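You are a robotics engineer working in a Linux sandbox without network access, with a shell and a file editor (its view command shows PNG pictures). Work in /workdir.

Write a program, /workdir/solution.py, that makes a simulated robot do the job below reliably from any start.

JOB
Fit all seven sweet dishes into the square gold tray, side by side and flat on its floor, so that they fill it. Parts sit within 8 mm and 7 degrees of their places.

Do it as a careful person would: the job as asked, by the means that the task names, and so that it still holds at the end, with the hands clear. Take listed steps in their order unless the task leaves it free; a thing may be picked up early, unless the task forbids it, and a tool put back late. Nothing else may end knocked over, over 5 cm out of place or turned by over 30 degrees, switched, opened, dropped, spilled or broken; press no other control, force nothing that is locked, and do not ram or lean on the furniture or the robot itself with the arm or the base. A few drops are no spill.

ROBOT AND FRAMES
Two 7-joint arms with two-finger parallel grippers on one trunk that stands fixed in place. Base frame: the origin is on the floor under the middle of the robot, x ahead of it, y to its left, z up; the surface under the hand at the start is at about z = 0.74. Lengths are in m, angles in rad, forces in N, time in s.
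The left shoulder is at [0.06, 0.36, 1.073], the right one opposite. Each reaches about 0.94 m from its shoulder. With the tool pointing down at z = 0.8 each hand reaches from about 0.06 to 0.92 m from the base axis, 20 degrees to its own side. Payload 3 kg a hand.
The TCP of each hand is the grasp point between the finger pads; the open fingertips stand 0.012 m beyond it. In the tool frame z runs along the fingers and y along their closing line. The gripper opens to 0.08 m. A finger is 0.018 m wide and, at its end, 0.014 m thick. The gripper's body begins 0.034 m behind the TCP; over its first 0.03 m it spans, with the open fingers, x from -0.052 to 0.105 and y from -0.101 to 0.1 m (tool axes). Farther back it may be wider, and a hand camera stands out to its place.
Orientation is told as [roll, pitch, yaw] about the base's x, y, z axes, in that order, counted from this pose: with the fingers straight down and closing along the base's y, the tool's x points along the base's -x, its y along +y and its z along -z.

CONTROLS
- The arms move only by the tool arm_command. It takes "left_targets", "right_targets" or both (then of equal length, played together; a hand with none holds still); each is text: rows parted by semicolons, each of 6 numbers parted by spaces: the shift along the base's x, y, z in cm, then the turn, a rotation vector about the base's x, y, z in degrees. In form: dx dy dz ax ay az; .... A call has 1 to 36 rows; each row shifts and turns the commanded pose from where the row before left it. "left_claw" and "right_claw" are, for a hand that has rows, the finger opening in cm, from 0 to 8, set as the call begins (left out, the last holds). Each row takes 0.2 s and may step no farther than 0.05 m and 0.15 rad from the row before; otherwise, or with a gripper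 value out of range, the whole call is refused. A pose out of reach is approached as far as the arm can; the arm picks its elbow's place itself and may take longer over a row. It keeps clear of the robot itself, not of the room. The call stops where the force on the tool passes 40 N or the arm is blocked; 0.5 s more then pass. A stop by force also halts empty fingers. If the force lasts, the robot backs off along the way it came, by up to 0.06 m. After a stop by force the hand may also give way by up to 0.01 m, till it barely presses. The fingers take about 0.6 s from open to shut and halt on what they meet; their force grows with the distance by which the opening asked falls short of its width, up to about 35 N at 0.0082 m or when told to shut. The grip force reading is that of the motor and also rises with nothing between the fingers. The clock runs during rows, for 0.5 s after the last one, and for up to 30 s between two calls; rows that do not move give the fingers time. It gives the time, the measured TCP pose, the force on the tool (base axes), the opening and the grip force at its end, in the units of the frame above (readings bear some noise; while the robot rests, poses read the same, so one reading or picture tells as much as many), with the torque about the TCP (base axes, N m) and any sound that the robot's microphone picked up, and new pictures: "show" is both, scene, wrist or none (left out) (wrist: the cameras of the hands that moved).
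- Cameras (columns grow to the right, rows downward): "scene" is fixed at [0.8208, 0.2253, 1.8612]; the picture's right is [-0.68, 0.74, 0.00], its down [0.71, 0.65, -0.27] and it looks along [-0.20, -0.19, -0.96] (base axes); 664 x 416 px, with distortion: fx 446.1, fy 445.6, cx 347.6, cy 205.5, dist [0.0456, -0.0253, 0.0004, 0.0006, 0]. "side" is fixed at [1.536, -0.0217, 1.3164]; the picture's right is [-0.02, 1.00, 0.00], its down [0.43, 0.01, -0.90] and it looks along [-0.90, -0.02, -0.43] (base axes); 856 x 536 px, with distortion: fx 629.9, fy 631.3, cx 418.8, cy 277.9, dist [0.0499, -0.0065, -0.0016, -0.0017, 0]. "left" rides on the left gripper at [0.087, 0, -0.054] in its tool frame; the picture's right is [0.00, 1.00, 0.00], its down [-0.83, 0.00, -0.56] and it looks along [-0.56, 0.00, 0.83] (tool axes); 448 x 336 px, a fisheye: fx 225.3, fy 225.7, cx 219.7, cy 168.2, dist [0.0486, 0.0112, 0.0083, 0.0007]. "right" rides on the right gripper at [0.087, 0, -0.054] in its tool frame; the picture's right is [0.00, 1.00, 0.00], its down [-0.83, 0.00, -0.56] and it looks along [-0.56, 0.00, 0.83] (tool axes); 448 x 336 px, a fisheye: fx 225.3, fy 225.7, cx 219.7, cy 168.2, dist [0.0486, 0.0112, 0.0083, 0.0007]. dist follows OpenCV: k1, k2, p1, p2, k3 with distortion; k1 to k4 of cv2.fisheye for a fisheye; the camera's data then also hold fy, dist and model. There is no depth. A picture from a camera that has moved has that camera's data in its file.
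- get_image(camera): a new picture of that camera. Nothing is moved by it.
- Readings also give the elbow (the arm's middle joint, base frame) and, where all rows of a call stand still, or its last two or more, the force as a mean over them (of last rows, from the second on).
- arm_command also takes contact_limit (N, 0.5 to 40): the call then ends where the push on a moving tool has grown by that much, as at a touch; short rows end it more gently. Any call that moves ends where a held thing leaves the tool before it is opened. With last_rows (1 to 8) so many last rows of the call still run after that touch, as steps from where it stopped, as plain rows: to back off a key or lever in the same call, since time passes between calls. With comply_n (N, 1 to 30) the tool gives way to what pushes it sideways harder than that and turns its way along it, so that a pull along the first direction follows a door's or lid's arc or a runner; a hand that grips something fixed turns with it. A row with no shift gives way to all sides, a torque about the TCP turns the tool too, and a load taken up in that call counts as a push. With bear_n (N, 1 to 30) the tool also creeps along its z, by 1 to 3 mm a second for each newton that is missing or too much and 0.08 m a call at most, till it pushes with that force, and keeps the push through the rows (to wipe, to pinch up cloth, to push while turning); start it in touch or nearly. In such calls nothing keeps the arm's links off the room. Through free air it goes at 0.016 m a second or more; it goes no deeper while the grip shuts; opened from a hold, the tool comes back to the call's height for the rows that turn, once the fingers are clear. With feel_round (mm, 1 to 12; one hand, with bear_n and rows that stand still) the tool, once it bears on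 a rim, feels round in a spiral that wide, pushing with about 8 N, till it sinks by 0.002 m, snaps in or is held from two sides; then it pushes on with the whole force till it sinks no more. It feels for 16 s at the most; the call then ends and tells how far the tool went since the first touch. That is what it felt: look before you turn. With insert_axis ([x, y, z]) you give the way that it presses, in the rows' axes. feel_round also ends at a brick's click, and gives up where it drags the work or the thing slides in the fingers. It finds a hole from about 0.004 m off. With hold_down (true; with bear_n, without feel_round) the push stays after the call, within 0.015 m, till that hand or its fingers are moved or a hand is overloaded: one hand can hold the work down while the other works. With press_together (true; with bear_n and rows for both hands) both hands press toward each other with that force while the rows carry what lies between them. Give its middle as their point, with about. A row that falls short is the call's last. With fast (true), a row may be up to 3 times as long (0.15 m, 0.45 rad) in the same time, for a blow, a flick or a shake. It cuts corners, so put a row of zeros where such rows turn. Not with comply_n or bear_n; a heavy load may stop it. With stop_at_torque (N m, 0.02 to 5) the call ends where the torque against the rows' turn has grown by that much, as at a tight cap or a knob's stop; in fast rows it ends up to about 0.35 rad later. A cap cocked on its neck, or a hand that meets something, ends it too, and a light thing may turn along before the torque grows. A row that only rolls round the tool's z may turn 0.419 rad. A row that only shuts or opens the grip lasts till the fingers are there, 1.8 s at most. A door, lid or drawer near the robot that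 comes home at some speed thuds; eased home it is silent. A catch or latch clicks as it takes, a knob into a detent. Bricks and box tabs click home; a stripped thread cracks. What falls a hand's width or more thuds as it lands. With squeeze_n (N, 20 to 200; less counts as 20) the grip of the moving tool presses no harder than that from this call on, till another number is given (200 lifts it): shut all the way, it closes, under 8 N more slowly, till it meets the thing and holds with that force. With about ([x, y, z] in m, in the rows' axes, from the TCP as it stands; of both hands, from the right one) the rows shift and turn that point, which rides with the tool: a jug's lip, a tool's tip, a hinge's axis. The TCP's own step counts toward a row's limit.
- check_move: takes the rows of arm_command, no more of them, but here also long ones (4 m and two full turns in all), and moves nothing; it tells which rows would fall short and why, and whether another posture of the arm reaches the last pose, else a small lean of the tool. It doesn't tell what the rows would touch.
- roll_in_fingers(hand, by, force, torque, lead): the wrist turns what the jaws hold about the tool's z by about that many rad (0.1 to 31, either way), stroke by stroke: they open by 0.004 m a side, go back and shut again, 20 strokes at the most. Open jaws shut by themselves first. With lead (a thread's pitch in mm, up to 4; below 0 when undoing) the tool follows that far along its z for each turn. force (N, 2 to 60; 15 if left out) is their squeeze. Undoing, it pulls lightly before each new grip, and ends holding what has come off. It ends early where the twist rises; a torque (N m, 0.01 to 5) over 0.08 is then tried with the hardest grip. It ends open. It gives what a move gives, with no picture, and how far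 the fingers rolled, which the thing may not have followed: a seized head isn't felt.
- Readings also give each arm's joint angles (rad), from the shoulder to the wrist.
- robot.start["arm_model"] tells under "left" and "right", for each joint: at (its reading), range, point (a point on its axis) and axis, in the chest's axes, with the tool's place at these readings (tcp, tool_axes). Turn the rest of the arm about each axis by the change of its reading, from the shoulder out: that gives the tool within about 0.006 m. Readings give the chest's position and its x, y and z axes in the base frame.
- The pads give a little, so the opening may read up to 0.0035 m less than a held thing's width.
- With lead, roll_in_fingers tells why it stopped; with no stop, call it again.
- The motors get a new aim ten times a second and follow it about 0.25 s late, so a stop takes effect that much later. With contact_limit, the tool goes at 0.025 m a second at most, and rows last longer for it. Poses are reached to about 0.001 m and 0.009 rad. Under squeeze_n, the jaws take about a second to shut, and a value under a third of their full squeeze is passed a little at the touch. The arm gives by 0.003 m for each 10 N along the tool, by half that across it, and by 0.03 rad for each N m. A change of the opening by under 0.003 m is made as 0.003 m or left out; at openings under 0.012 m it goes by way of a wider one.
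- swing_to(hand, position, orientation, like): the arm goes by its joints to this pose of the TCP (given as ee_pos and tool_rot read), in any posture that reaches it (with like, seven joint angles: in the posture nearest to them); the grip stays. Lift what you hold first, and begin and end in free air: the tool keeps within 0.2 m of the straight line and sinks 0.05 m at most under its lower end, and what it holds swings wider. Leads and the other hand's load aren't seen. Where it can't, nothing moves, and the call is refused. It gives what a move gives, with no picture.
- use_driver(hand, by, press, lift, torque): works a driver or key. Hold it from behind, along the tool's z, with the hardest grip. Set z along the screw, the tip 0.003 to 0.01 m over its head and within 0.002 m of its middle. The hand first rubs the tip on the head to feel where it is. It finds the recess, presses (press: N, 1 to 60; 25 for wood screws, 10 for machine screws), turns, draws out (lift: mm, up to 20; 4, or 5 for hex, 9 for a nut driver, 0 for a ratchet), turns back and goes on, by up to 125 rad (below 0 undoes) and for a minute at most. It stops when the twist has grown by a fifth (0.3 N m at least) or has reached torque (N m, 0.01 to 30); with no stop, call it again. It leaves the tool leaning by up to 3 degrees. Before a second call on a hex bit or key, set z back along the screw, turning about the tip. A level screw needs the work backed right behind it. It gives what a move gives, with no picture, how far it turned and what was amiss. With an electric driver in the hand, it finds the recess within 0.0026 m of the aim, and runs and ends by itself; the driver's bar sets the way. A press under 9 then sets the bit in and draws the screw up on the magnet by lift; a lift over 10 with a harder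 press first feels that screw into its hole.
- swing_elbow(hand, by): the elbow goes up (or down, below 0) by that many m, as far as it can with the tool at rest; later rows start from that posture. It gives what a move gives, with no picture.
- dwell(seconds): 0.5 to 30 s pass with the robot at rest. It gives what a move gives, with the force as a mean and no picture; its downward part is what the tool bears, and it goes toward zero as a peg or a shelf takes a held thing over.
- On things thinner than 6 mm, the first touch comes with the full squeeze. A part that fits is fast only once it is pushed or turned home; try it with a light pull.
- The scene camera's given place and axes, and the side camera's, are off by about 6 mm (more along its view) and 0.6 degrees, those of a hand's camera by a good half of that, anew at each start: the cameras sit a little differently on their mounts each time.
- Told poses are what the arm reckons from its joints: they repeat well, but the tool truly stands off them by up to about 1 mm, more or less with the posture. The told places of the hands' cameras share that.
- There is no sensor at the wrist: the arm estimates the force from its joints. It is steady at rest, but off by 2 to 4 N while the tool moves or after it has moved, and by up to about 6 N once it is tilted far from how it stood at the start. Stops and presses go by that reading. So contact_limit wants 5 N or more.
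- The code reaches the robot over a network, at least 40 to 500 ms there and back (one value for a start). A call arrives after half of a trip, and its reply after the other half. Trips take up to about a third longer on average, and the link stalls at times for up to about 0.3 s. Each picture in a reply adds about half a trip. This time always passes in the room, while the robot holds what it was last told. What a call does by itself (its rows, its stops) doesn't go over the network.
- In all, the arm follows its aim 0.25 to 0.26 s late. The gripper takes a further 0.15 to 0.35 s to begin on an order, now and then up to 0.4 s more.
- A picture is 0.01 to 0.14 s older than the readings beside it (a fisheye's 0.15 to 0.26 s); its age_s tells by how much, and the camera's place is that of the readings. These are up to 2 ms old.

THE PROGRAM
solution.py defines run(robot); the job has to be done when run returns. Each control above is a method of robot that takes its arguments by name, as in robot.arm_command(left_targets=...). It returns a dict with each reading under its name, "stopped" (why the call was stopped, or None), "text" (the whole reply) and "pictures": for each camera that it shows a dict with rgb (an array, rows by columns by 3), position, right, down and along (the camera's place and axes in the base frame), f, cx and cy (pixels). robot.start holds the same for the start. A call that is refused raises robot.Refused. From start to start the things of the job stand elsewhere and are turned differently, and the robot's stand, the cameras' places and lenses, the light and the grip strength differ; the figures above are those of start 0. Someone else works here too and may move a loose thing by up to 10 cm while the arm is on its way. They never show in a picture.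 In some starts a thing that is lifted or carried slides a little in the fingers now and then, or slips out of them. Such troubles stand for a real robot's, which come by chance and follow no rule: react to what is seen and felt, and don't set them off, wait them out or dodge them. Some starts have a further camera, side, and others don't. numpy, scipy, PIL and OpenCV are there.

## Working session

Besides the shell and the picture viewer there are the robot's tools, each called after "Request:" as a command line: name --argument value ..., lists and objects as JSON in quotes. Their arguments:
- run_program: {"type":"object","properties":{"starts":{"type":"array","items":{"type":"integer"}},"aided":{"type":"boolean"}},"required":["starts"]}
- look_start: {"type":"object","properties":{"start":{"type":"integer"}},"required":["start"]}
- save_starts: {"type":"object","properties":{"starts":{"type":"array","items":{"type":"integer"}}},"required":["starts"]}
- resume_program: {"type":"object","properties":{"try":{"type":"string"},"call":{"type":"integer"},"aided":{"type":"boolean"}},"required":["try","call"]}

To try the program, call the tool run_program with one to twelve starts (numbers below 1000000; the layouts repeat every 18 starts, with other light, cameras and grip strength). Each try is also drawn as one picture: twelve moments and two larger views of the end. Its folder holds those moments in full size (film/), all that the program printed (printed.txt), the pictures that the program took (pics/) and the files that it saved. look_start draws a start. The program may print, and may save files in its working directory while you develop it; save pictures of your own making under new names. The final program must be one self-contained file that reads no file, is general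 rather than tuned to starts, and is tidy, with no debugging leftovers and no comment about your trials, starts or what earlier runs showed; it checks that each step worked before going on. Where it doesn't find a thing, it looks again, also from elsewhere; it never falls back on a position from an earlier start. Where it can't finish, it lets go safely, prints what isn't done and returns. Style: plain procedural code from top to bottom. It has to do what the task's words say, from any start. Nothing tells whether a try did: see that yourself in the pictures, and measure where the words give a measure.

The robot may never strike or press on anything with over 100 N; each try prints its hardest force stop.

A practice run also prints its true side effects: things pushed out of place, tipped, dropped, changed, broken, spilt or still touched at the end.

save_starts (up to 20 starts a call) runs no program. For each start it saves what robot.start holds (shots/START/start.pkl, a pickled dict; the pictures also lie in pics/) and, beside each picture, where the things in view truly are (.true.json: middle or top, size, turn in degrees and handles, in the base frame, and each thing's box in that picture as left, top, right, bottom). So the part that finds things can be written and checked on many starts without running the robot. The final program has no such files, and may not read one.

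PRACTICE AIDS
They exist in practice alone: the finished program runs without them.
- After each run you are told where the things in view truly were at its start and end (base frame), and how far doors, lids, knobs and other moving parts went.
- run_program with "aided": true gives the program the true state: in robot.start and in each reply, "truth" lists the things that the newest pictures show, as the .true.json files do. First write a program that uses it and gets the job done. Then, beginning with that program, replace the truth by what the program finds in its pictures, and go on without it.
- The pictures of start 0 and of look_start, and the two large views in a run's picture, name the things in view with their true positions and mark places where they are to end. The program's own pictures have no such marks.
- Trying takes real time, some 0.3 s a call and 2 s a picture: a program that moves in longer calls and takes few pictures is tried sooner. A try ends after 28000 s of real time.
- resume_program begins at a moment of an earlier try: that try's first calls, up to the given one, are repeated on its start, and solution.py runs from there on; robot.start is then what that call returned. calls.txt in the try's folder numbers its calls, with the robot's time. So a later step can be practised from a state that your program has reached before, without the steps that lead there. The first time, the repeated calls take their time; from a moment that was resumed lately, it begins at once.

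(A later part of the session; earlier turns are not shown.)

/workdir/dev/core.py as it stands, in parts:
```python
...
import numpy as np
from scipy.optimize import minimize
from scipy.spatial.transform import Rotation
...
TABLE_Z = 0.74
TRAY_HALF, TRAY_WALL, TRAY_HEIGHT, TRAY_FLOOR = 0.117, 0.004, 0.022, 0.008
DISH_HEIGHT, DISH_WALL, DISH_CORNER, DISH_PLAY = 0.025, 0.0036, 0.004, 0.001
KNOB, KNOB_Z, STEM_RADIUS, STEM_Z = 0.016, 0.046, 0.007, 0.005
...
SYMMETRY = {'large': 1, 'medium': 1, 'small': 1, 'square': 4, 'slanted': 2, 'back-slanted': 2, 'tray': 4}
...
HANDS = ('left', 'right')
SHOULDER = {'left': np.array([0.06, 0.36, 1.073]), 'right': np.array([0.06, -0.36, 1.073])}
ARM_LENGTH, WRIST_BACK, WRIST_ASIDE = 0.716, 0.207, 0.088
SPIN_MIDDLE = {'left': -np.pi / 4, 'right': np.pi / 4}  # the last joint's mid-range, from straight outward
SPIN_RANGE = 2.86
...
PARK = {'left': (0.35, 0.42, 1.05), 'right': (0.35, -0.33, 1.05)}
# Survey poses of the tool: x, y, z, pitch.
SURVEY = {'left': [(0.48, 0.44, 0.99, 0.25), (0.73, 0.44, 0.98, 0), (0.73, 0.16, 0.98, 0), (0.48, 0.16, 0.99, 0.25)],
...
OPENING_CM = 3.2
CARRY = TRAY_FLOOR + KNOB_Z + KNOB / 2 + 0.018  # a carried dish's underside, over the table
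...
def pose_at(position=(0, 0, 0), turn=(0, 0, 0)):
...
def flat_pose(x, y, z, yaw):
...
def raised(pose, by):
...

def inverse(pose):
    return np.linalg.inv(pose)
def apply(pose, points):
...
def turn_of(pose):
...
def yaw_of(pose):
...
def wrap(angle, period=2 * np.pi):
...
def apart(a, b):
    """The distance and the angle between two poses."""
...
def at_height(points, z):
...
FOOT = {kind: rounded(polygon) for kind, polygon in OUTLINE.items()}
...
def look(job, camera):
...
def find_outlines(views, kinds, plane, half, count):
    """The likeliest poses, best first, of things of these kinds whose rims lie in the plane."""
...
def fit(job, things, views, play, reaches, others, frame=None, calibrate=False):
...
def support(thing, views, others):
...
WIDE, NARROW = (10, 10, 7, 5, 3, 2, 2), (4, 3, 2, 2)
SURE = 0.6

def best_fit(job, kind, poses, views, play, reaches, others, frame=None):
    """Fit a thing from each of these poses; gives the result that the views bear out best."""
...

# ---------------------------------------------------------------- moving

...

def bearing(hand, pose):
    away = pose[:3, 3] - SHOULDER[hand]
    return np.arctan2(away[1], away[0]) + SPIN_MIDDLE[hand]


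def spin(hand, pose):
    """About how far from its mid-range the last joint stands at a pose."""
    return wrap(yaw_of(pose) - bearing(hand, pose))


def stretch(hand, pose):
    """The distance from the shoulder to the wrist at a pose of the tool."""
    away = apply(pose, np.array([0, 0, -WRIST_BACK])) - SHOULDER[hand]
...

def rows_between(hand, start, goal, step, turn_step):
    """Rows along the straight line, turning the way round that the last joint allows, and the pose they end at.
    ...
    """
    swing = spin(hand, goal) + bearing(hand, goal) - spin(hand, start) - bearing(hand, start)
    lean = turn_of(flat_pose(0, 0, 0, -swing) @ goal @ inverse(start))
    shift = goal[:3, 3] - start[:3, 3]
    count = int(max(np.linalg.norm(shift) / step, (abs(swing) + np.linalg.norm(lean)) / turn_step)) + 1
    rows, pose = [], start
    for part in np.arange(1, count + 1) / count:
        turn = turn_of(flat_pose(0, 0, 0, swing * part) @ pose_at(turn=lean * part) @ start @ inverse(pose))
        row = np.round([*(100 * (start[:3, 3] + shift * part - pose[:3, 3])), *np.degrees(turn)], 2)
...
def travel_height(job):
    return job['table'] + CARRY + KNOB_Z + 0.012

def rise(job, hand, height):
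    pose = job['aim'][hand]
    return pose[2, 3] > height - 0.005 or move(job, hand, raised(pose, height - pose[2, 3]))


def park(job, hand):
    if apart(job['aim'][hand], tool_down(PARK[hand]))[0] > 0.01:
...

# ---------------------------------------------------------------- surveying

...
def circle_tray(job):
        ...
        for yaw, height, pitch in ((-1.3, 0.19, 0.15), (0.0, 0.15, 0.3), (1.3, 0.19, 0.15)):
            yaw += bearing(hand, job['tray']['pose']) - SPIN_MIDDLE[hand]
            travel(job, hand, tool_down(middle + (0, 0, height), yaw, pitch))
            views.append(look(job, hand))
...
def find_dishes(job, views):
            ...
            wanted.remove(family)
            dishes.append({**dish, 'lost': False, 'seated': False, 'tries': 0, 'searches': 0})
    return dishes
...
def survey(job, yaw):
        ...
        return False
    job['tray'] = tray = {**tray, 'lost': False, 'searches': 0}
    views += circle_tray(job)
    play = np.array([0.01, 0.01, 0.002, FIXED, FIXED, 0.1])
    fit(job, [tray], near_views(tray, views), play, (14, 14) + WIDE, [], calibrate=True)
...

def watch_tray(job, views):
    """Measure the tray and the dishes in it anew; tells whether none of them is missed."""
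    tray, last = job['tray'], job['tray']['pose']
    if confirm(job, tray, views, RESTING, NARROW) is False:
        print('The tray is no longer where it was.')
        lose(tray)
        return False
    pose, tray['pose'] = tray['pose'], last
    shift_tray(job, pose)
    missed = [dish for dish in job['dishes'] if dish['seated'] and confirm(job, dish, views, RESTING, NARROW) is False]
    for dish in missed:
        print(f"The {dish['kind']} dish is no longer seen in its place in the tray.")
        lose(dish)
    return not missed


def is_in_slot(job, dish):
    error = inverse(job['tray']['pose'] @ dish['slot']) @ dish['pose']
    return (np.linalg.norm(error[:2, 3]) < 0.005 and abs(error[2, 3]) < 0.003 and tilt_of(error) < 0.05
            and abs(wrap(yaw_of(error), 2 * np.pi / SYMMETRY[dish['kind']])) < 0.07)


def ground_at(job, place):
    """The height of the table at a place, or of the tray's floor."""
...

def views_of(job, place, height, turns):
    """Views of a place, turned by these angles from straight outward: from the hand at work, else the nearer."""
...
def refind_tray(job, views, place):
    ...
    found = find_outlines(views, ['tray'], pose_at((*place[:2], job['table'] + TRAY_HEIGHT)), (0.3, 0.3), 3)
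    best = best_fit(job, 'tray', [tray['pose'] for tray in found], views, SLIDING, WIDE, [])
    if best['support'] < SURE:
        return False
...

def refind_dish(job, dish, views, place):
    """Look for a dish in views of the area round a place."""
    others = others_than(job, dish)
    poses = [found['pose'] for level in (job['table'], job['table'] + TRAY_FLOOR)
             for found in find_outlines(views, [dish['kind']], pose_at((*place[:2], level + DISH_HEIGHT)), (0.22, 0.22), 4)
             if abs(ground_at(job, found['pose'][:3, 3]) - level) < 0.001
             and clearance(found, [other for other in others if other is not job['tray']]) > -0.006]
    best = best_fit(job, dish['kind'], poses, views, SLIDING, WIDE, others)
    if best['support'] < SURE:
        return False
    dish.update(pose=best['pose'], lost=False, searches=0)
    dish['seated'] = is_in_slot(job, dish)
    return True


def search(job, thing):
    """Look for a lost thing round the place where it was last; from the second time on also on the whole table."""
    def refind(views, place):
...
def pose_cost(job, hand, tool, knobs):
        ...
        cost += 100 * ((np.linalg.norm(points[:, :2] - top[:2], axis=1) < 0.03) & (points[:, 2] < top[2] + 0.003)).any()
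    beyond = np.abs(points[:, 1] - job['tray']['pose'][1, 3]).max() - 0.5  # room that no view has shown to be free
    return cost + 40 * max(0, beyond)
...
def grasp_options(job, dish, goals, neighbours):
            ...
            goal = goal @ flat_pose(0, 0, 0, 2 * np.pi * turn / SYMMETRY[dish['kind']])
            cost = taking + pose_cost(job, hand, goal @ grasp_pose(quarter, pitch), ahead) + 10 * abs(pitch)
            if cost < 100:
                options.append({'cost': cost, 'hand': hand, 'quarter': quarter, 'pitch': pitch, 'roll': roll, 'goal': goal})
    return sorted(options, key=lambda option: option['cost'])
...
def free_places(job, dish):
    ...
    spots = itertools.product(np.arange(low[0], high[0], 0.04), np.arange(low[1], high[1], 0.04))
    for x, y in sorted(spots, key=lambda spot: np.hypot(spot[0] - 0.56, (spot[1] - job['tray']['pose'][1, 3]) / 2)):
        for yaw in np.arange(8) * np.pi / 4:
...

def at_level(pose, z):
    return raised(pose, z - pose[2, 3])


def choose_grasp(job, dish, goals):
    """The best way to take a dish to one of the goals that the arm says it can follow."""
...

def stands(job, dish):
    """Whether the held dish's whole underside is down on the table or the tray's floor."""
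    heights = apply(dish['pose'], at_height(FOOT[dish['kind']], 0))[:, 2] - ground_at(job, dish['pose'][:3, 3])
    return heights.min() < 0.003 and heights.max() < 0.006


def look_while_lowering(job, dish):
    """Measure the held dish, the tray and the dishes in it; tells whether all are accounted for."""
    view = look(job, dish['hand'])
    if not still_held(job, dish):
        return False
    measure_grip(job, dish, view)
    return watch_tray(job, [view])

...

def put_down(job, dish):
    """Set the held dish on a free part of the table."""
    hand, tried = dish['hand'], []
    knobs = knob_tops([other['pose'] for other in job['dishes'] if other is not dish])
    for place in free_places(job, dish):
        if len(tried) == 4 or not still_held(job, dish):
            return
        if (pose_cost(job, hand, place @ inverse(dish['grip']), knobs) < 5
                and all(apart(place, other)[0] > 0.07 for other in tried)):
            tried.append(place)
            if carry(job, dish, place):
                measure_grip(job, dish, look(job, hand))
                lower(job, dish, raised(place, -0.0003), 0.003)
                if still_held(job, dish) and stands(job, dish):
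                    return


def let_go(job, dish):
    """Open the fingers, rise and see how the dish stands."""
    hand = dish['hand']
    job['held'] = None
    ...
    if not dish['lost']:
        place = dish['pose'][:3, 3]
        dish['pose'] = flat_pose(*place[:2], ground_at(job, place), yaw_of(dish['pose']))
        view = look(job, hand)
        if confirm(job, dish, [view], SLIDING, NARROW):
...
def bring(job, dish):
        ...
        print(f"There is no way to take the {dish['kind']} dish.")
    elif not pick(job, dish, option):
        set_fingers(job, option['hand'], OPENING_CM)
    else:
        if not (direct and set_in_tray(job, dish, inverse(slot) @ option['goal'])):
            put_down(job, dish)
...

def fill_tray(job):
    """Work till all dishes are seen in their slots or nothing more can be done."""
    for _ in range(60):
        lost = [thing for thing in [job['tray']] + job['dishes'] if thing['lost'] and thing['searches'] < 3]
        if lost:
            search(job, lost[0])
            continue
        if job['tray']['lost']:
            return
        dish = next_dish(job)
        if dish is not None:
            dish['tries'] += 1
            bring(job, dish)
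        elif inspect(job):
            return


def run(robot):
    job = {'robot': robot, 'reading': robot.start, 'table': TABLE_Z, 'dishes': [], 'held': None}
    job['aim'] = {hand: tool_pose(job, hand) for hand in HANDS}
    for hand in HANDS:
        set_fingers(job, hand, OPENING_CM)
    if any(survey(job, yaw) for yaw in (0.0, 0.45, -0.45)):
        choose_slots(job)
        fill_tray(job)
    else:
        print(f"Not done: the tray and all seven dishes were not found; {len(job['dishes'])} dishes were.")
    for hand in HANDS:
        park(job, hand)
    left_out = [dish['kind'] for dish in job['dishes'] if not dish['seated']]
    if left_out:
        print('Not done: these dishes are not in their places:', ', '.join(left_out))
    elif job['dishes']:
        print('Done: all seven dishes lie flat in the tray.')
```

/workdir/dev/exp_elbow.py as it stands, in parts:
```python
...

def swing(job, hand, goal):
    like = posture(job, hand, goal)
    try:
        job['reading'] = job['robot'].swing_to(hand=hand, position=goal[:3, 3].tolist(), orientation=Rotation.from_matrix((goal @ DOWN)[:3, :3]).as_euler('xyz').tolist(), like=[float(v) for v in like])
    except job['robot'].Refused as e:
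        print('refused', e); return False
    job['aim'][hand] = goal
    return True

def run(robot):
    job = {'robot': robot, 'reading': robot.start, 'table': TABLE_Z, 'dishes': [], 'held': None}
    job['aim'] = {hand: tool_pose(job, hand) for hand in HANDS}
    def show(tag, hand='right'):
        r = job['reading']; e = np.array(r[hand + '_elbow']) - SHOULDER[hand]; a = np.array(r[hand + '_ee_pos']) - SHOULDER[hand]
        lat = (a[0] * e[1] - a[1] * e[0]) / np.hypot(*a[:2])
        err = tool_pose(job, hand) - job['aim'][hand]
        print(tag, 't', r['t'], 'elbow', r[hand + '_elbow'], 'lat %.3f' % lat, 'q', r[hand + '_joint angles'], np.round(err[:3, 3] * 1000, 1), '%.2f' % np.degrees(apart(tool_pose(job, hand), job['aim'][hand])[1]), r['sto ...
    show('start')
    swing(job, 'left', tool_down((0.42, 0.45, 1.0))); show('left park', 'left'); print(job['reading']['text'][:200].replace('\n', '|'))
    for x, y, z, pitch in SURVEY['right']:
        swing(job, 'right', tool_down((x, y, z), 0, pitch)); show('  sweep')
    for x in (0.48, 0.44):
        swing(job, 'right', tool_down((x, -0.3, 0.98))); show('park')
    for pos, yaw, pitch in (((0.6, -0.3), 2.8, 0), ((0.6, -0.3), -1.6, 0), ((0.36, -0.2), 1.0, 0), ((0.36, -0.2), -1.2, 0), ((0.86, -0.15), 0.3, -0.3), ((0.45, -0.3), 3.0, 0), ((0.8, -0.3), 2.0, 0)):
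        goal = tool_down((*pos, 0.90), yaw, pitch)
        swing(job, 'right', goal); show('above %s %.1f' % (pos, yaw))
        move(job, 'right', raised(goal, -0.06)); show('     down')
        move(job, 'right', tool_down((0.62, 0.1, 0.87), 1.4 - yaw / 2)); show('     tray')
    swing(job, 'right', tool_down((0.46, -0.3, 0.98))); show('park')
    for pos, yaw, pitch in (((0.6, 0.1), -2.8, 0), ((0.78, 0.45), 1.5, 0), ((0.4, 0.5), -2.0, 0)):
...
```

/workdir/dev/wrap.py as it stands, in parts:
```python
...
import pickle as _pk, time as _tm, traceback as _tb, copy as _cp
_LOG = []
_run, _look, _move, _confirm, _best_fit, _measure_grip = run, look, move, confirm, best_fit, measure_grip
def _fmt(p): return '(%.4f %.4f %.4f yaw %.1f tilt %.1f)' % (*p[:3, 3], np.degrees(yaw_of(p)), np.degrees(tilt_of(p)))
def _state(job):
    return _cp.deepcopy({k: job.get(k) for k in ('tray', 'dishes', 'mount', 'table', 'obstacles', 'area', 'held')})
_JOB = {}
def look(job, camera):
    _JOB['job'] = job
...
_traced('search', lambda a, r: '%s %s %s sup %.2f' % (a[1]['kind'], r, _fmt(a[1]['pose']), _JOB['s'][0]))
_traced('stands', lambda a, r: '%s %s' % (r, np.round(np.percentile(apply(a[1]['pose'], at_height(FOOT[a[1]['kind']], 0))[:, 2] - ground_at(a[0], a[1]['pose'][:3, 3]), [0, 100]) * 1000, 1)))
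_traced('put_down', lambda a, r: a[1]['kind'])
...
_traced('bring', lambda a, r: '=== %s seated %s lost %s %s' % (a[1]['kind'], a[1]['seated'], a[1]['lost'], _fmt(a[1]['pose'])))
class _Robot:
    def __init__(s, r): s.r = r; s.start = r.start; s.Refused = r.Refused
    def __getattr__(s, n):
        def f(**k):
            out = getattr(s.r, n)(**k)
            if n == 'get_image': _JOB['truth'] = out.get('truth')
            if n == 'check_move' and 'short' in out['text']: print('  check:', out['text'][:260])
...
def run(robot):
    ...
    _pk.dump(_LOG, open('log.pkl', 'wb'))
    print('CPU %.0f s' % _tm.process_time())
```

View /workdir/view/ov.png

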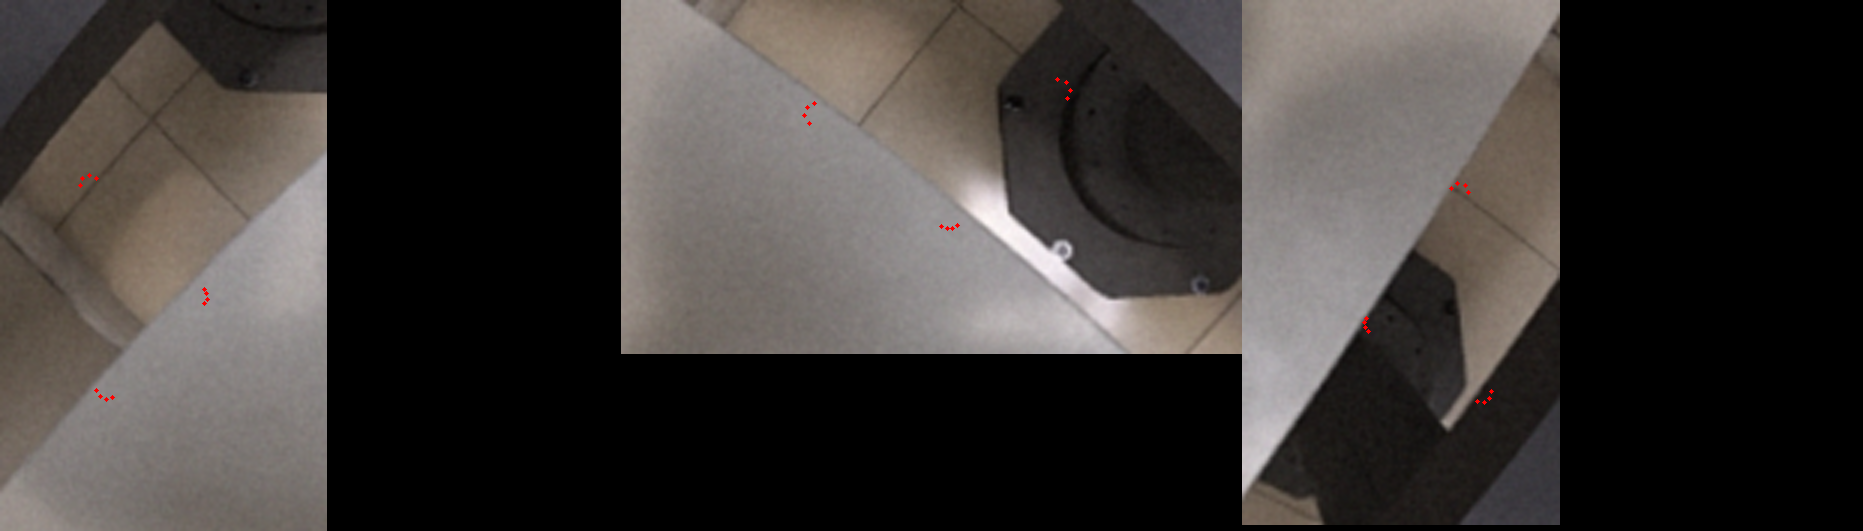

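```bash
cd /workdir && cp dev/core.py dev/core_v2.py && python3 - <<'E'
s=open('dev/core.py').read()
def rep(old,new):
    global s
    assert s.count(old)==1,(s.count(old),old)
    s=s.replace(old,new)
def between(a,b,new):
    global s
    i=s.index(a); j=s.index(b,i)
    s=s[:i]+new+s[j:]
rep("from scipy.optimize import minimize","from scipy.optimize import least_squares, minimize")
between("SPIN_MIDDLE = {","# Survey poses",'''SIDE = {'left': 1, 'right': -1}
SPIN_MIDDLE, SPIN_RANGE = -np.pi / 4, 2.86  # of the last joint
DOWN = np.diag([-1.0, 1.0, -1.0, 1.0])
''')
between("def bearing(hand, pose):","def stretch(",'''def bearing(hand, pose):
    """The direction from the shoulder to a pose."""
    away = pose[:3, 3] - SHOULDER[hand]
    return np.arctan2(away[1], away[0])


def spin(hand, pose):
    """About how far the tool is turned from where the last joint's mid-range would put it."""
    return wrap(yaw_of(pose) - bearing(hand, pose) - SIDE[hand] * SPIN_MIDDLE)


''')
rep("    swing = spin(hand, goal) + bearing(hand, goal) - spin(hand, start) - bearing(hand, start)\n    lean = turn_of(flat_pose(0, 0, 0, -swing) @ goal @ inverse(start))",
    "    twist = spin(hand, goal) + bearing(hand, goal) - spin(hand, start) - bearing(hand, start)\n    lean = turn_of(flat_pose(0, 0, 0, -twist) @ goal @ inverse(start))")
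rep("(abs(swing) + np.linalg.norm(lean))","(abs(twist) + np.linalg.norm(lean))")
rep("flat_pose(0, 0, 0, swing * part)","flat_pose(0, 0, 0, twist * part)")
rep("def rows_between(",'''def posture(job, hand, goal):
    """Joint angles for a pose of the tool, with the elbow up and a little inward, away from the room's walls."""
    start = job['robot'].start
    model = start['arm_model'][hand]
    tool = pose_at(model['tcp'], Rotation.from_matrix(np.transpose(model['tool_axes'])).as_rotvec())

    def errors(angles):
        pose = pose_at(start['chest position'])
        for change, point, axis in zip(angles - model['at'], np.array(model['point']), np.array(model['axis'])):
            pose = pose @ pose_at(point, axis * change) @ pose_at(-point)
        error = inverse(goal) @ pose @ tool
        return [*error[:3, 3], *turn_of(error), 0.01 * (angles[2] + 0.25 * np.tanh(3 * angles[1]))]

    low, high = np.transpose(model['range']) + [[0.05], [-0.05]]
    guess = [-SIDE[hand] * bearing(hand, goal), 0.3, 0, 2, 0, 0.9, SPIN_MIDDLE + SIDE[hand] * spin(hand, goal)]
    return least_squares(errors, np.clip(guess, low + 0.01, high - 0.01), bounds=(low, high)).x


def rows_between(''')
between("def park(job, hand):","# ---------------------------------------------------------------- surveying",'''def swing(job, hand, goal):
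    """Take an empty hand to a pose by the joints, so that the elbow ends where it should."""
    angles = Rotation.from_matrix((goal @ DOWN)[:3, :3]).as_euler('xyz')
    try:
        job['reading'] = job['robot'].swing_to(hand=hand, position=goal[:3, 3].tolist(), orientation=angles.tolist(),
                                               like=posture(job, hand, goal).tolist())
    except job['robot'].Refused:
        return move(job, hand, goal)
    there = not job['reading']['stopped'] and apart(tool_pose(job, hand), goal)[0] < 0.004
    job['aim'][hand] = goal if there else tool_pose(job, hand)
    return there


def park(job, hand):
    goal = tool_down((0.41, job['middle'] + 0.42 * SIDE[hand], TABLE_Z + 0.22))
    if apart(job['aim'][hand], goal)[0] > 0.01:
        rise(job, hand, travel_height(job))
        swing(job, hand, goal)


def travel(job, hand, goal):
    """Take a hand to a pose, above all things on the way, with the other hand out of the way."""
    park(job, HANDS[1 - HANDS.index(hand)])
    above = at_level(goal, max(goal[2, 3], travel_height(job)))
    return (rise(job, hand, travel_height(job)) and (move if job['held'] else swing)(job, hand, above)
            and move(job, hand, goal))


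''')
rep("    return job['table'] + CARRY + KNOB_Z + 0.012","    return job['table'] + CARRY + KNOB_Z + 0.03")
rep('''def at_level(pose, z):
    return raised(pose, z - pose[2, 3])


''','')
rep("def inverse(pose):",'''def at_level(pose, z):
    return raised(pose, z - pose[2, 3])


def inverse(pose):''')
rep("move(job, hand, raised(pose, height - pose[2, 3]))","move(job, hand, at_level(pose, height))")
rep('''            yaw += bearing(hand, job['tray']['pose']) - SPIN_MIDDLE[hand]
            travel(job, hand, tool_down(middle + (0, 0, height), yaw, pitch))''','''            travel(job, hand, tool_down(middle + (0, 0, height), bearing(hand, job['tray']['pose']) + yaw, pitch))''')
rep("    job['tray'] = tray = {**tray, 'lost': False, 'searches': 0}\n","    job['tray'] = tray = {**tray, 'lost': False, 'searches': 0}\n    job['middle'] = np.clip(tray['pose'][1, 3], -0.1, 0.12)\n")
rep("'table': TABLE_Z, 'dishes': [], 'held': None}","'table': TABLE_Z, 'middle': 0.09, 'dishes': [], 'held': None}")
rep("np.abs(points[:, 1] - job['tray']['pose'][1, 3]).max() - 0.5","np.abs(points[:, 1] - job['middle']).max() - 0.5")
rep("(spot[1] - job['tray']['pose'][1, 3]) / 2","(spot[1] - job['middle']) / 2")
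# best_fit with a least number of points
between("def best_fit(","# ---------------------------------------------------------------- moving",'''def best_fit(job, kind, poses, views, play, reaches, others, frame=None, least_points=0):
    """Fit a thing from each of these poses; gives the result that the views bear out best."""
    things = [{'kind': kind, 'pose': pose} for pose in poses]
    for thing in things:
        fit(job, [thing], views, play, reaches, others, frame)
        thing['support'], thing['points'] = support(thing, views, others)
    return max((thing for thing in things if thing['points'] >= least_points),
               key=lambda thing: thing['support'], default={'support': 0, 'points': 0})


''')
between("def watch_tray(","def ground_at(",'''def watch_tray(job, views):
    """Measure the tray and the dishes in it anew, as one piece; tells whether none of them is missed."""
    tray, seated = job['tray'], [dish for dish in job['dishes'] if dish['seated']]
    group = [dict(thing) for thing in [tray] + seated]
    around = group + [dish for dish in job['dishes'] if not dish['seated'] and not dish['lost']]
    fit(job, group, views, RESTING, NARROW, around, tray['pose'])
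    scores, counts = np.transpose([support(thing, views, around) for thing in group])
    if counts.sum() >= 60 and scores @ counts < 0.4 * counts.sum():
        print('The tray is no longer seen where it was.')
        lose(tray)
        return False
    if scores @ counts > SURE * counts.sum():
        shift_tray(job, group[0]['pose'])
    doubted = [dish for dish, score in zip(seated, scores[1:]) if score < 0.8]
    missed = [dish for dish in doubted if confirm(job, dish, views, RESTING, NARROW) is False]
    for dish in missed:
        print(f"The {dish['kind']} dish is no longer seen in its place in the tray.")
        lose(dish)
    return not missed


''')
between("def views_of(","def views_of(",'''def stands(job, dish):
    """Whether a dish's whole underside is down on the table or the tray's floor."""
    heights = apply(dish['pose'], at_height(FOOT[dish['kind']], 0))[:, 2] - ground_at(job, dish['pose'][:3, 3])
    return heights.min() < 0.003 and heights.max() < 0.006


def is_in_slot(job, dish):
    error = inverse(job['tray']['pose'] @ dish['slot']) @ dish['pose']
    return (stands(job, dish) and np.linalg.norm(apply(error, np.array([0, 0, DISH_HEIGHT]))[:2]) < 0.005
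            and abs(wrap(yaw_of(error), 2 * np.pi / SYMMETRY[dish['kind']])) < 0.07)


''')
between('''def stands(job, dish):
    """Whether the held''',"def look_while_lowering(","")
between("def refind_dish(","def search(",'''def refind_dish(job, dish, views, place):
    """Look for a dish in views of the area round a place."""
    others = others_than(job, dish)
    dishes = [other for other in others if other is not job['tray']]
    found = [{**dish, 'pose': pose} for pose in (levelled(job, dish['pose']), job['tray']['pose'] @ dish['slot'])]
    for level in (job['table'], job['table'] + TRAY_FLOOR):
        found += find_outlines(views, [dish['kind']], pose_at((*place[:2], level + DISH_HEIGHT)), (0.22, 0.22), 4)
    poses = [thing['pose'] for thing in found if stands(job, thing) and clearance(thing, dishes) > -0.006]
    best = best_fit(job, dish['kind'], poses, views, SLIDING, WIDE, others, least_points=80)
    if best['support'] < SURE:
        return False
    dish.update(pose=best['pose'], lost=False, searches=0)
    dish['seated'] = is_in_slot(job, dish)
    return True


''')
rep("def stands(job, dish):",'''def levelled(job, pose):
    """The pose that a dish comes to if it settles flat on what lies below it."""
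    return flat_pose(*pose[:2, 3], ground_at(job, pose[:3, 3]), yaw_of(pose))


def stands(job, dish):''')
rep('''        place = dish['pose'][:3, 3]
        dish['pose'] = flat_pose(*place[:2], ground_at(job, place), yaw_of(dish['pose']))
''','''        dish['pose'] = levelled(job, dish['pose'])
''')
rep("views, SLIDING, WIDE, [])\n","views, SLIDING, WIDE, [], least_points=200)\n")
# failed grasps
rep("'tries': 0, 'searches': 0})","'tries': 0, 'searches': 0, 'failed': []})")
rep("ahead) + 10 * abs(pitch)\n","ahead) + 10 * abs(pitch)\n            cost += 8 * dish['failed'].count((hand, quarter))\n")
rep('''    elif not pick(job, dish, option):
        set_fingers(job, option['hand'], OPENING_CM)
''','''    elif not pick(job, dish, option):
        dish['failed'].append((option['hand'], option['quarter']))
        set_fingers(job, option['hand'], OPENING_CM)
''')
open('dev/core.py','w').write(s)
E
sed -n '/^def pick/,/^def still_held/p' dev/core.py
```

```text
def pick(job, dish, option):
    """Take a dish by its knob, after a last look at it; tells whether it is in the fingers."""
    hand = option['hand']
    grasp = grasp_pose(option['quarter'], option['pitch'], option['roll'])
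    if not travel(job, hand, dish['pose'] @ raised(grasp, 0.032)):
        return False
    if not confirm(job, dish, [look(job, hand)], SLIDING, WIDE):
        print(f"The {dish['kind']} dish is no longer seen where it was.")
        lose(dish)
        return False
    above = dish['pose'] @ raised(grasp, 0.032)
    if apart(above, job['aim'][hand])[0] > 0.003 and not move(job, hand, above):
        return False
    if not creep(job, hand, dish['pose'] @ grasp, 0.003):
        lose(dish)
        return False
    error = inverse(tool_pose(job, hand)) @ dish['pose'] @ grasp
    set_fingers(job, hand, 0)
    if not holds_knob(job, hand):
        lose(dish)
        return False
    # The pads centre the knob and square it up; only what lies in their plane is left of the error.
    error = pose_at(error[:3, 3] * (1, 0, 1), turn_of(error) * (0, 1, 0))
    dish.update(hand=hand, grip=error @ inverse(grasp_pose(option['quarter'], option['pitch'])), seated=False)
    job['held'] = dish
    return True


def still_held(job, dish):
```

```bash
cd /workdir && python3 - <<'E'
s=open('dev/core.py').read()
def rep(old,new):
    global s
    assert s.count(old)==1,(s.count(old),old)
    s=s.replace(old,new)
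def between(a,b,new):
    global s
    i=s.index(a); j=s.index(b,i) if b else len(s)
    s=s[:i]+new+s[j:]
rep("        dish['failed'].append((option['hand'], option['quarter']))\n","")
between("    if not travel(job, hand, dish['pose'] @ raised(grasp, 0.032)):","    # The pads centre",'''    dish['failed'].append((hand, option['quarter']))
    if not travel(job, hand, dish['pose'] @ raised(grasp, 0.032)):
        return False
    if not confirm(job, dish, [look(job, hand)], SLIDING, WIDE):
        print(f"The {dish['kind']} dish is no longer seen where it was.")
        dish['failed'].clear()
        lose(dish)
        return False
    above = dish['pose'] @ raised(grasp, 0.032)
    if apart(above, job['aim'][hand])[0] > 0.003 and not move(job, hand, above):
        return False
    if not creep(job, hand, dish['pose'] @ grasp, 0.003):
        lose(dish)
        return False
    error = inverse(tool_pose(job, hand)) @ dish['pose'] @ grasp
    set_fingers(job, hand, 0)
    if not holds_knob(job, hand):
        lose(dish)
        return False
''')
rep("option['pitch'])), seated=False)","option['pitch'])))\n    dish.update(seated=False, failed=[])")
rep("counts.sum() >= 60 and","counts.sum() >= 40 and")
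between("def put_down(","def let_go(",'''def put_down(job, dish):
    """Set the held dish on a free part of the table or, failing that, on what lies below it."""
    hand, tried = dish['hand'], []
    knobs = knob_tops([other['pose'] for other in job['dishes'] if other is not dish])
    for place in free_places(job, dish):
        if len(tried) == 4 or not still_held(job, dish):
            break
        if (pose_cost(job, hand, place @ inverse(dish['grip']), knobs) < 5
                and all(apart(place, other)[0] > 0.07 for other in tried)):
            tried.append(place)
            if carry(job, dish, place):
                measure_grip(job, dish, look(job, hand))
                lower(job, dish, raised(place, -0.0003), 0.003)
                if still_held(job, dish) and stands(job, dish):
                    return
    if still_held(job, dish):
        lower(job, dish, levelled(job, dish['pose']), 0.002)


''')
between("def fill_tray(",None,'''def fill_tray(job):
    """Work till all dishes are seen in their slots or nothing more can be done; tells whether they were."""
    inspections = 0
    for _ in range(60):
        lost = [thing for thing in [job['tray']] + job['dishes'] if thing['lost'] and thing['searches'] < 3]
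        if lost:
            search(job, lost[0])
            continue
        if job['tray']['lost'] or inspections == 4:
            break
        dish = next_dish(job)
        if dish is not None:
            dish['tries'] += 1
            bring(job, dish)
        elif inspect(job):
            return all(dish['seated'] for dish in job['dishes'])
        else:
            inspections += 1
    return False


def run(robot):
    job = {'robot': robot, 'reading': robot.start, 'table': TABLE_Z, 'middle': 0.09, 'dishes': [], 'held': None}
    job['aim'] = {hand: tool_pose(job, hand) for hand in HANDS}
    for hand in HANDS:
        set_fingers(job, hand, OPENING_CM)
    if not any(survey(job, yaw) for yaw in (0.0, 0.45, -0.45)):
        report = 'Not done: the tray and the seven dishes were not all found, so nothing was moved.'
    else:
        choose_slots(job)
        if fill_tray(job):
            report = 'Done: all seven dishes lie flat in the tray, side by side.'
        else:
            left_out = ', '.join(dish['kind'] for dish in job['dishes'] if not dish['seated'])
            report = f"Not done: the last check of the tray failed. Dishes not in their places: {left_out or 'none seen'}."
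    for hand in HANDS:
        park(job, hand)
    print(report)
''')
open('dev/core.py','w').write(s)
w=open('dev/wrap.py').read()
w=w.replace("('tray', 'dishes', 'mount', 'table', 'obstacles', 'area', 'held')","('tray', 'dishes', 'mount', 'table', 'obstacles', 'area', 'held', 'middle')")
w=w.replace("_traced('stands', lambda a, r: '%s %s'","_traced('stands', lambda a, r: None if a[0]['held'] is not a[1] else '%s %s'")
w=w.replace("class _Robot:","""_watch = watch_tray
def watch_tray(job, views):
    last = job['tray']['pose']; r = _watch(job, views); d = (job['tray']['pose'] - last)[:2, 3] * 1000
    if np.abs(d).max() > 0.8: print('    tray shift', np.round(d, 1))
    return r
class _Robot:""")
w=w.replace("            out = getattr(s.r, n)(**k)\n","""            try: out = getattr(s.r, n)(**k)
            except s.Refused as e:
                print('  REFUSED', n, str(e)[:300]); raise
            if n == 'swing_to' and out['stopped']: print('  SWING STOPPED', out['stopped'], out[k['hand'] + '_ee_pos'], out[k['hand'] + '_elbow'])
            if n != 'check_move' and 'right_elbow' in out: _JOB['elbow'] = min(_JOB.get('elbow', (0, 0)), (out['right_elbow'][1], out['t']))
""")
w=w.replace("print('CPU %.0f s' % _tm.process_time())","print('CPU %.0f s' % _tm.process_time(), 'elbow', _JOB.get('elbow'))")
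open('dev/wrap.py','w').write(w)
E
python3 -m pyflakes dev/core.py 2>/dev/null; cat dev/core.py dev/wrap.py > solution.py; python3 -c "import ast;ast.parse(open('solution.py').read())"
```

```text
(no output)
```

Request:
run_program --starts '[17,6]' --aided true

```text
start 17: the program ran to its end; ended at 346 s after 197 calls; force stops 0; side effects: none; picture: runs/012_start17/film.png
truly, at the start (base frame, m): gold sweet tray middle [0.633, 0.101, 0.751], turned -82.0 degrees; large teal dish middle [0.691, 0.307, 0.767], turned -2.0 degrees; large teal dish middle [0.596, -0.133, 0.767], turned 171.0 degrees; cream dish middle [0.631, -0.349, 0.767], turned 74.0 degrees; slanted blue dish middle [0.862, -0.148, 0.767], turned -7.0 degrees; small pink dish middle [0.798, 0.458, 0.767], turned -1.0 degrees; square yellow dish middle [0.625, 0.508, 0.767], turned 142.0 degrees; small pink dish middle [0.487, 0.443, 0.767], turned 130.0 degrees
truly, at the end (base frame, m): gold sweet tray middle [0.633, 0.101, 0.751], turned -82.0 degrees; large teal dish middle [0.625, 0.158, 0.775], turned -172.0 degrees; large teal dish middle [0.576, 0.093, 0.775], turned -82.0 degrees; cream dish middle [0.728, 0.03, 0.775], turned -127.0 degrees; slanted blue dish middle [0.618, 0.014, 0.775], turned 8.0 degrees; small pink dish middle [0.636, 0.072, 0.775], turned 8.0 degrees; square yellow dish middle [0.688, 0.109, 0.775], turned 53.0 degrees; small pink dish middle [0.709, 0.169, 0.775], turned 98.0 degrees
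  look 39 let_go left t 262.6
    confirm square True 0.82 n 121 d [-0.1  0.4  0. ] 0.1
bring 0.8s === square seated True lost False (0.6887 0.1084 0.7471 yaw -37.1 tilt 0.0)
choose_grasp 0.1s small goals 1 {'cost': 0.3, 'hand': 'left', 'quarter': 2.0, 'pitch': 0.0, 'roll': 0.0}
  look 40 pick left t 269.4
    confirm small True 1.00 n 103 d [ 0.6  0.2 -0. ] 0.1
  move left t 273.2 ok err [-0.7 -0.2 -0. ] 0.14 deg at [0.4924, 0.4478, 0.7854] F [1.2, 1.1, 1.0] w 0.0319 
  look 41 look_while_lowering left t 279.3
    grip small 1.00 n 58 starts 1 d [ 0.2  0.  -0. ] [ 0.  -0.2 -0. ] 
  move left t 284.6 ok err [ 0.3 -0.1  0.3] 0.28 deg at [0.7174, 0.1692, 0.8254] F [-0.2, 0.9, -0.3] w 0.0157 
  look 42 look_while_lowering left t 284.6
    grip small 1.00 n 46 starts 1 d [-0.3  0.   0.1] [ 0.  -0.3  0.1] 
  move left t 291.3 ok err [ 0.1 -0.1  0.8] 0.13 deg at [0.7168, 0.1693, 0.7936] F [-0.1, 0.7, 1.0] w 0.0157 
  look 43 set_in_tray left t 291.3
    grip small 1.00 n 45 starts 1 d [ 0.   0.1 -0.3] [-0.1 -0.4  0.1] 
stands 0.0s True [0.4 1.2]
  look 44 let_go left t 294.5
    confirm small True 1.00 n 71 d [-0.2  0.7 -0. ] 0.3
bring 1.0s === small seated True lost False (0.7172 0.1693 0.7471 yaw 98.2 tilt 0.0)
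choose_grasp 0.1s small goals 1 {'cost': 2.96, 'hand': 'left', 'quarter': 0.0, 'pitch': 0.0, 'roll': 0.0}
  look 45 pick left t 300.8
    confirm small True 1.00 n 95 d [ 0.2  0.4 -0. ] 0.2
  move left t 304.6 ok err [0.1 0.3 0.1] 0.23 deg at [0.7982, 0.4506, 0.7857] F [1.5, -0.9, 1.0] w 0.0317 
  look 46 look_while_lowering left t 310.9
    grip small 0.90 n 49 starts 1 d [-1.   0.3  1.4] [-0.2  0.1  0.1] 
    tray shift [0.  1.1]
  move left t 316.2 ok err [ 0.1 -0.1 -0.1] 0.16 deg at [0.6369, 0.0638, 0.8265] F [0.6, 1.3, 0.4] w 0.0157 
  look 47 look_while_lowering left t 316.2
    grip small 0.90 n 49 starts 1 d [ 0.1  0.  -0.1] [-0.  0. -0.] 
  move left t 322.8 ok err [-0.   0.2  0.4] 0.18 deg at [0.6369, 0.0643, 0.7947] F [2.2, 0.4, 0.2] w 0.0157 
  look 48 set_in_tray left t 322.8
    grip small 0.90 n 49 starts 1 d [ 0.7  0.  -0.4] [-0.  -0.1 -0. ] 
stands 0.0s True [0.5 0.7]
  look 49 let_go left t 326.2
    confirm small True 1.00 n 71 d [-0.2 -0.3  0. ] -0.0
bring 0.9s === small seated True lost False (0.6368 0.0641 0.7471 yaw 8.2 tilt 0.0)
  look 50 views_of left t 333.0
  look 51 views_of left t 337.3
  look 52 views_of left t 341.6
inspect 1.0s True
Done: all seven dishes lie flat in the tray, side by side.
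CPU 21 s elbow (-0.3511, 27.5)

start 6: the program ran to its end; ended at 403 s after 234 calls; force stops 0; side effects: none; picture: runs/012_start6/film.png
truly, at the start (base frame, m): gold sweet tray middle [0.627, 0.114, 0.751], turned -1.0 degrees; large teal dish middle [0.562, 0.345, 0.767], turned 6.0 degrees; large teal dish middle [0.536, -0.099, 0.767], turned 165.0 degrees; cream dish middle [0.458, -0.308, 0.767], turned 139.0 degrees; slanted blue dish middle [0.697, -0.302, 0.767], turned -73.0 degrees; small pink dish middle [0.715, 0.365, 0.767], turned 55.0 degrees; square yellow dish middle [0.703, 0.552, 0.767], turned 28.0 degrees; small pink dish middle [0.531, 0.572, 0.767], turned 116.0 degrees
truly, at the end (base frame, m): gold sweet tray middle [0.627, 0.114, 0.751], turned -1.0 degrees; large teal dish middle [0.681, 0.114, 0.775], turned 89.0 degrees; large teal dish middle [0.627, 0.172, 0.775], turned 179.0 degrees; cream dish middle [0.543, 0.031, 0.775], turned 134.0 degrees; slanted blue dish middle [0.544, 0.141, 0.775], turned 89.0 degrees; small pink dish middle [0.681, 0.028, 0.775], turned 0.0 degrees; square yellow dish middle [0.625, 0.057, 0.775], turned -46.0 degrees; small pink dish middle [0.598, 0.114, 0.775], turned -91.0 degrees
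e_grasp 0.1s small goals 1 {'cost': 0.59, 'hand': 'left', 'quarter': 0.0, 'pitch': 0.0, 'roll': 0.0}
  look 48 pick left t 323.6
    confirm small True 1.00 n 96 d [-0.3 -0.  -0. ] 0.1
  move left t 327.4 ok err [ 0.4 -0.3  0.1] 0.12 deg at [0.7219, 0.3605, 0.7857] F [-2.5, -0.8, 2.9] w 0.0319 
  look 49 look_while_lowering left t 333.5
    grip small 0.91 n 62 starts 1 d [0.6 0.3 0.7] [-0.2 -0.7  0.1] 
    confirm square True 0.71 n 120 d [0.1 0.4 0. ] -0.2
  move left t 338.9 ok err [ 0.  -0.4  0.4] 0.34 deg at [0.6817, 0.0192, 0.8264] F [-1.6, -1.0, 1.9] w 0.016 
  look 50 look_while_lowering left t 338.9
    grip small 0.89 n 61 starts 1 d [-0.6  0.2  0.5] [-0.1  0.8  0.1] 
  move left t 345.5 ok err [0.3 0.1 0.1] 0.34 deg at [0.6818, 0.0197, 0.7944] F [-0.9, -0.9, 0.3] w 0.016 
  look 51 set_in_tray left t 345.5
    grip small 1.00 n 49 starts 1 d [ 0.6 -0.1 -1.1] [ 0.  -0.5 -0. ] 
stands 0.0s True [0.7 1.3]
  look 52 let_go left t 348.9
    confirm small True 0.98 n 63 d [-0.  -0.5  0. ] -0.3
bring 1.3s === small seated True lost False (0.6814 0.0191 0.7473 yaw -0.9 tilt 0.0)
choose_grasp 0.1s small goals 1 {'cost': 2.84, 'hand': 'left', 'quarter': 0.0, 'pitch': 0.0, 'roll': 0.0}
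  look 53 pick left t 355.6
    confirm small True 1.00 n 95 d [-0.6 -0.5 -0. ] 0.5
  move left t 359.5 ok err [ 0.3 -0.1 -0.1] 0.30 deg at [0.5388, 0.575, 0.7853] F [-2.2, -1.2, 2.3] w 0.0319 
  look 54 look_while_lowering left t 369.0
    grip small 1.00 n 48 starts 1 d [-0.5  0.3  0.9] [-0.2  0.9  0.1] 
    confirm square True 0.69 n 59 d [-0.6 -0.5  0. ] -0.0
    tray shift [ 0.9 -0.6]
  move left t 374.3 ok err [ 0.  -0.1 -0.2] 0.31 deg at [0.5906, 0.1147, 0.8259] F [-2.2, -0.2, 1.1] w 0.016 
  look 55 look_while_lowering left t 374.3
    grip small 0.95 n 47 starts 1 d [ 0.   0.1 -0.7] [-0.1  0.1 -0. ] 
  move left t 381.0 ok err [ 0.5 -0.4  0.6] 0.10 deg at [0.5909, 0.1141, 0.7937] F [-0.5, -1.5, 2.6] w 0.016 
  look 56 set_in_tray left t 381.0
    grip small 1.00 n 46 starts 1 d [ 0.4  0.1 -0.7] [-0.1  0.1 -0. ] 
stands 0.0s True [0.8 1.1]
  look 57 let_go left t 384.4
    confirm small True 1.00 n 63 d [-0.7 -0.5  0. ] -0.2
    confirm square True 0.72 n 119 d [ 0.3 -0.4  0. ] 0.1
bring 1.1s === small seated True lost False (0.5906 0.1134 0.7473 yaw -91.1 tilt 0.0)
  look 58 views_of left t 390.3
  look 59 views_of left t 394.5
  look 60 views_of left t 398.8
inspect 1.2s True
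Done: all seven dishes lie flat in the tray, side by side.
CPU 30 s elbow (-0.3511, 26.9)
```

```bash
cd /workdir && python3 - <<'E'
w=open('dev/wrap.py').read()
w=w.replace("_LOG = []\n","""_LOG = []
_TRACE = []
import builtins as _bi
def print(*a):
    line = ' '.join(str(x) for x in a); _TRACE.append(line)
    if any(k in line for k in ('FAILED', 'REFUSED', 'STOPPED', 'SLID', 'SOUND', 'The ', 'There ', 'one:', 'CPU', 'Traceback', 'search', 'put_down', 'gap', 'short')): _bi.print(line[:170] if 'Traceback' not in line else line)
""")
w+="    open('trace.txt', 'w').write('\\n'.join(_TRACE))\n"
open('dev/wrap.py','w').write(w)
E
cat dev/core.py dev/wrap.py > solution.py; tail -12 solution.py
```

```text
            if n == 'check_move' and 'short' in out['text']: print('  check:', out['text'][:260])
            return out
        return f
def run(robot):
    try:
        _run(_Robot(robot))
    except Exception:
        print(_tb.format_exc())
    if _LOG: _LOG[-1]['after'] = _state(_JOB['job'])
    _pk.dump(_LOG, open('log.pkl', 'wb'))
    print('CPU %.0f s' % _tm.process_time(), 'elbow', _JOB.get('elbow'))
    open('trace.txt', 'w').write('\n'.join(_TRACE))
```

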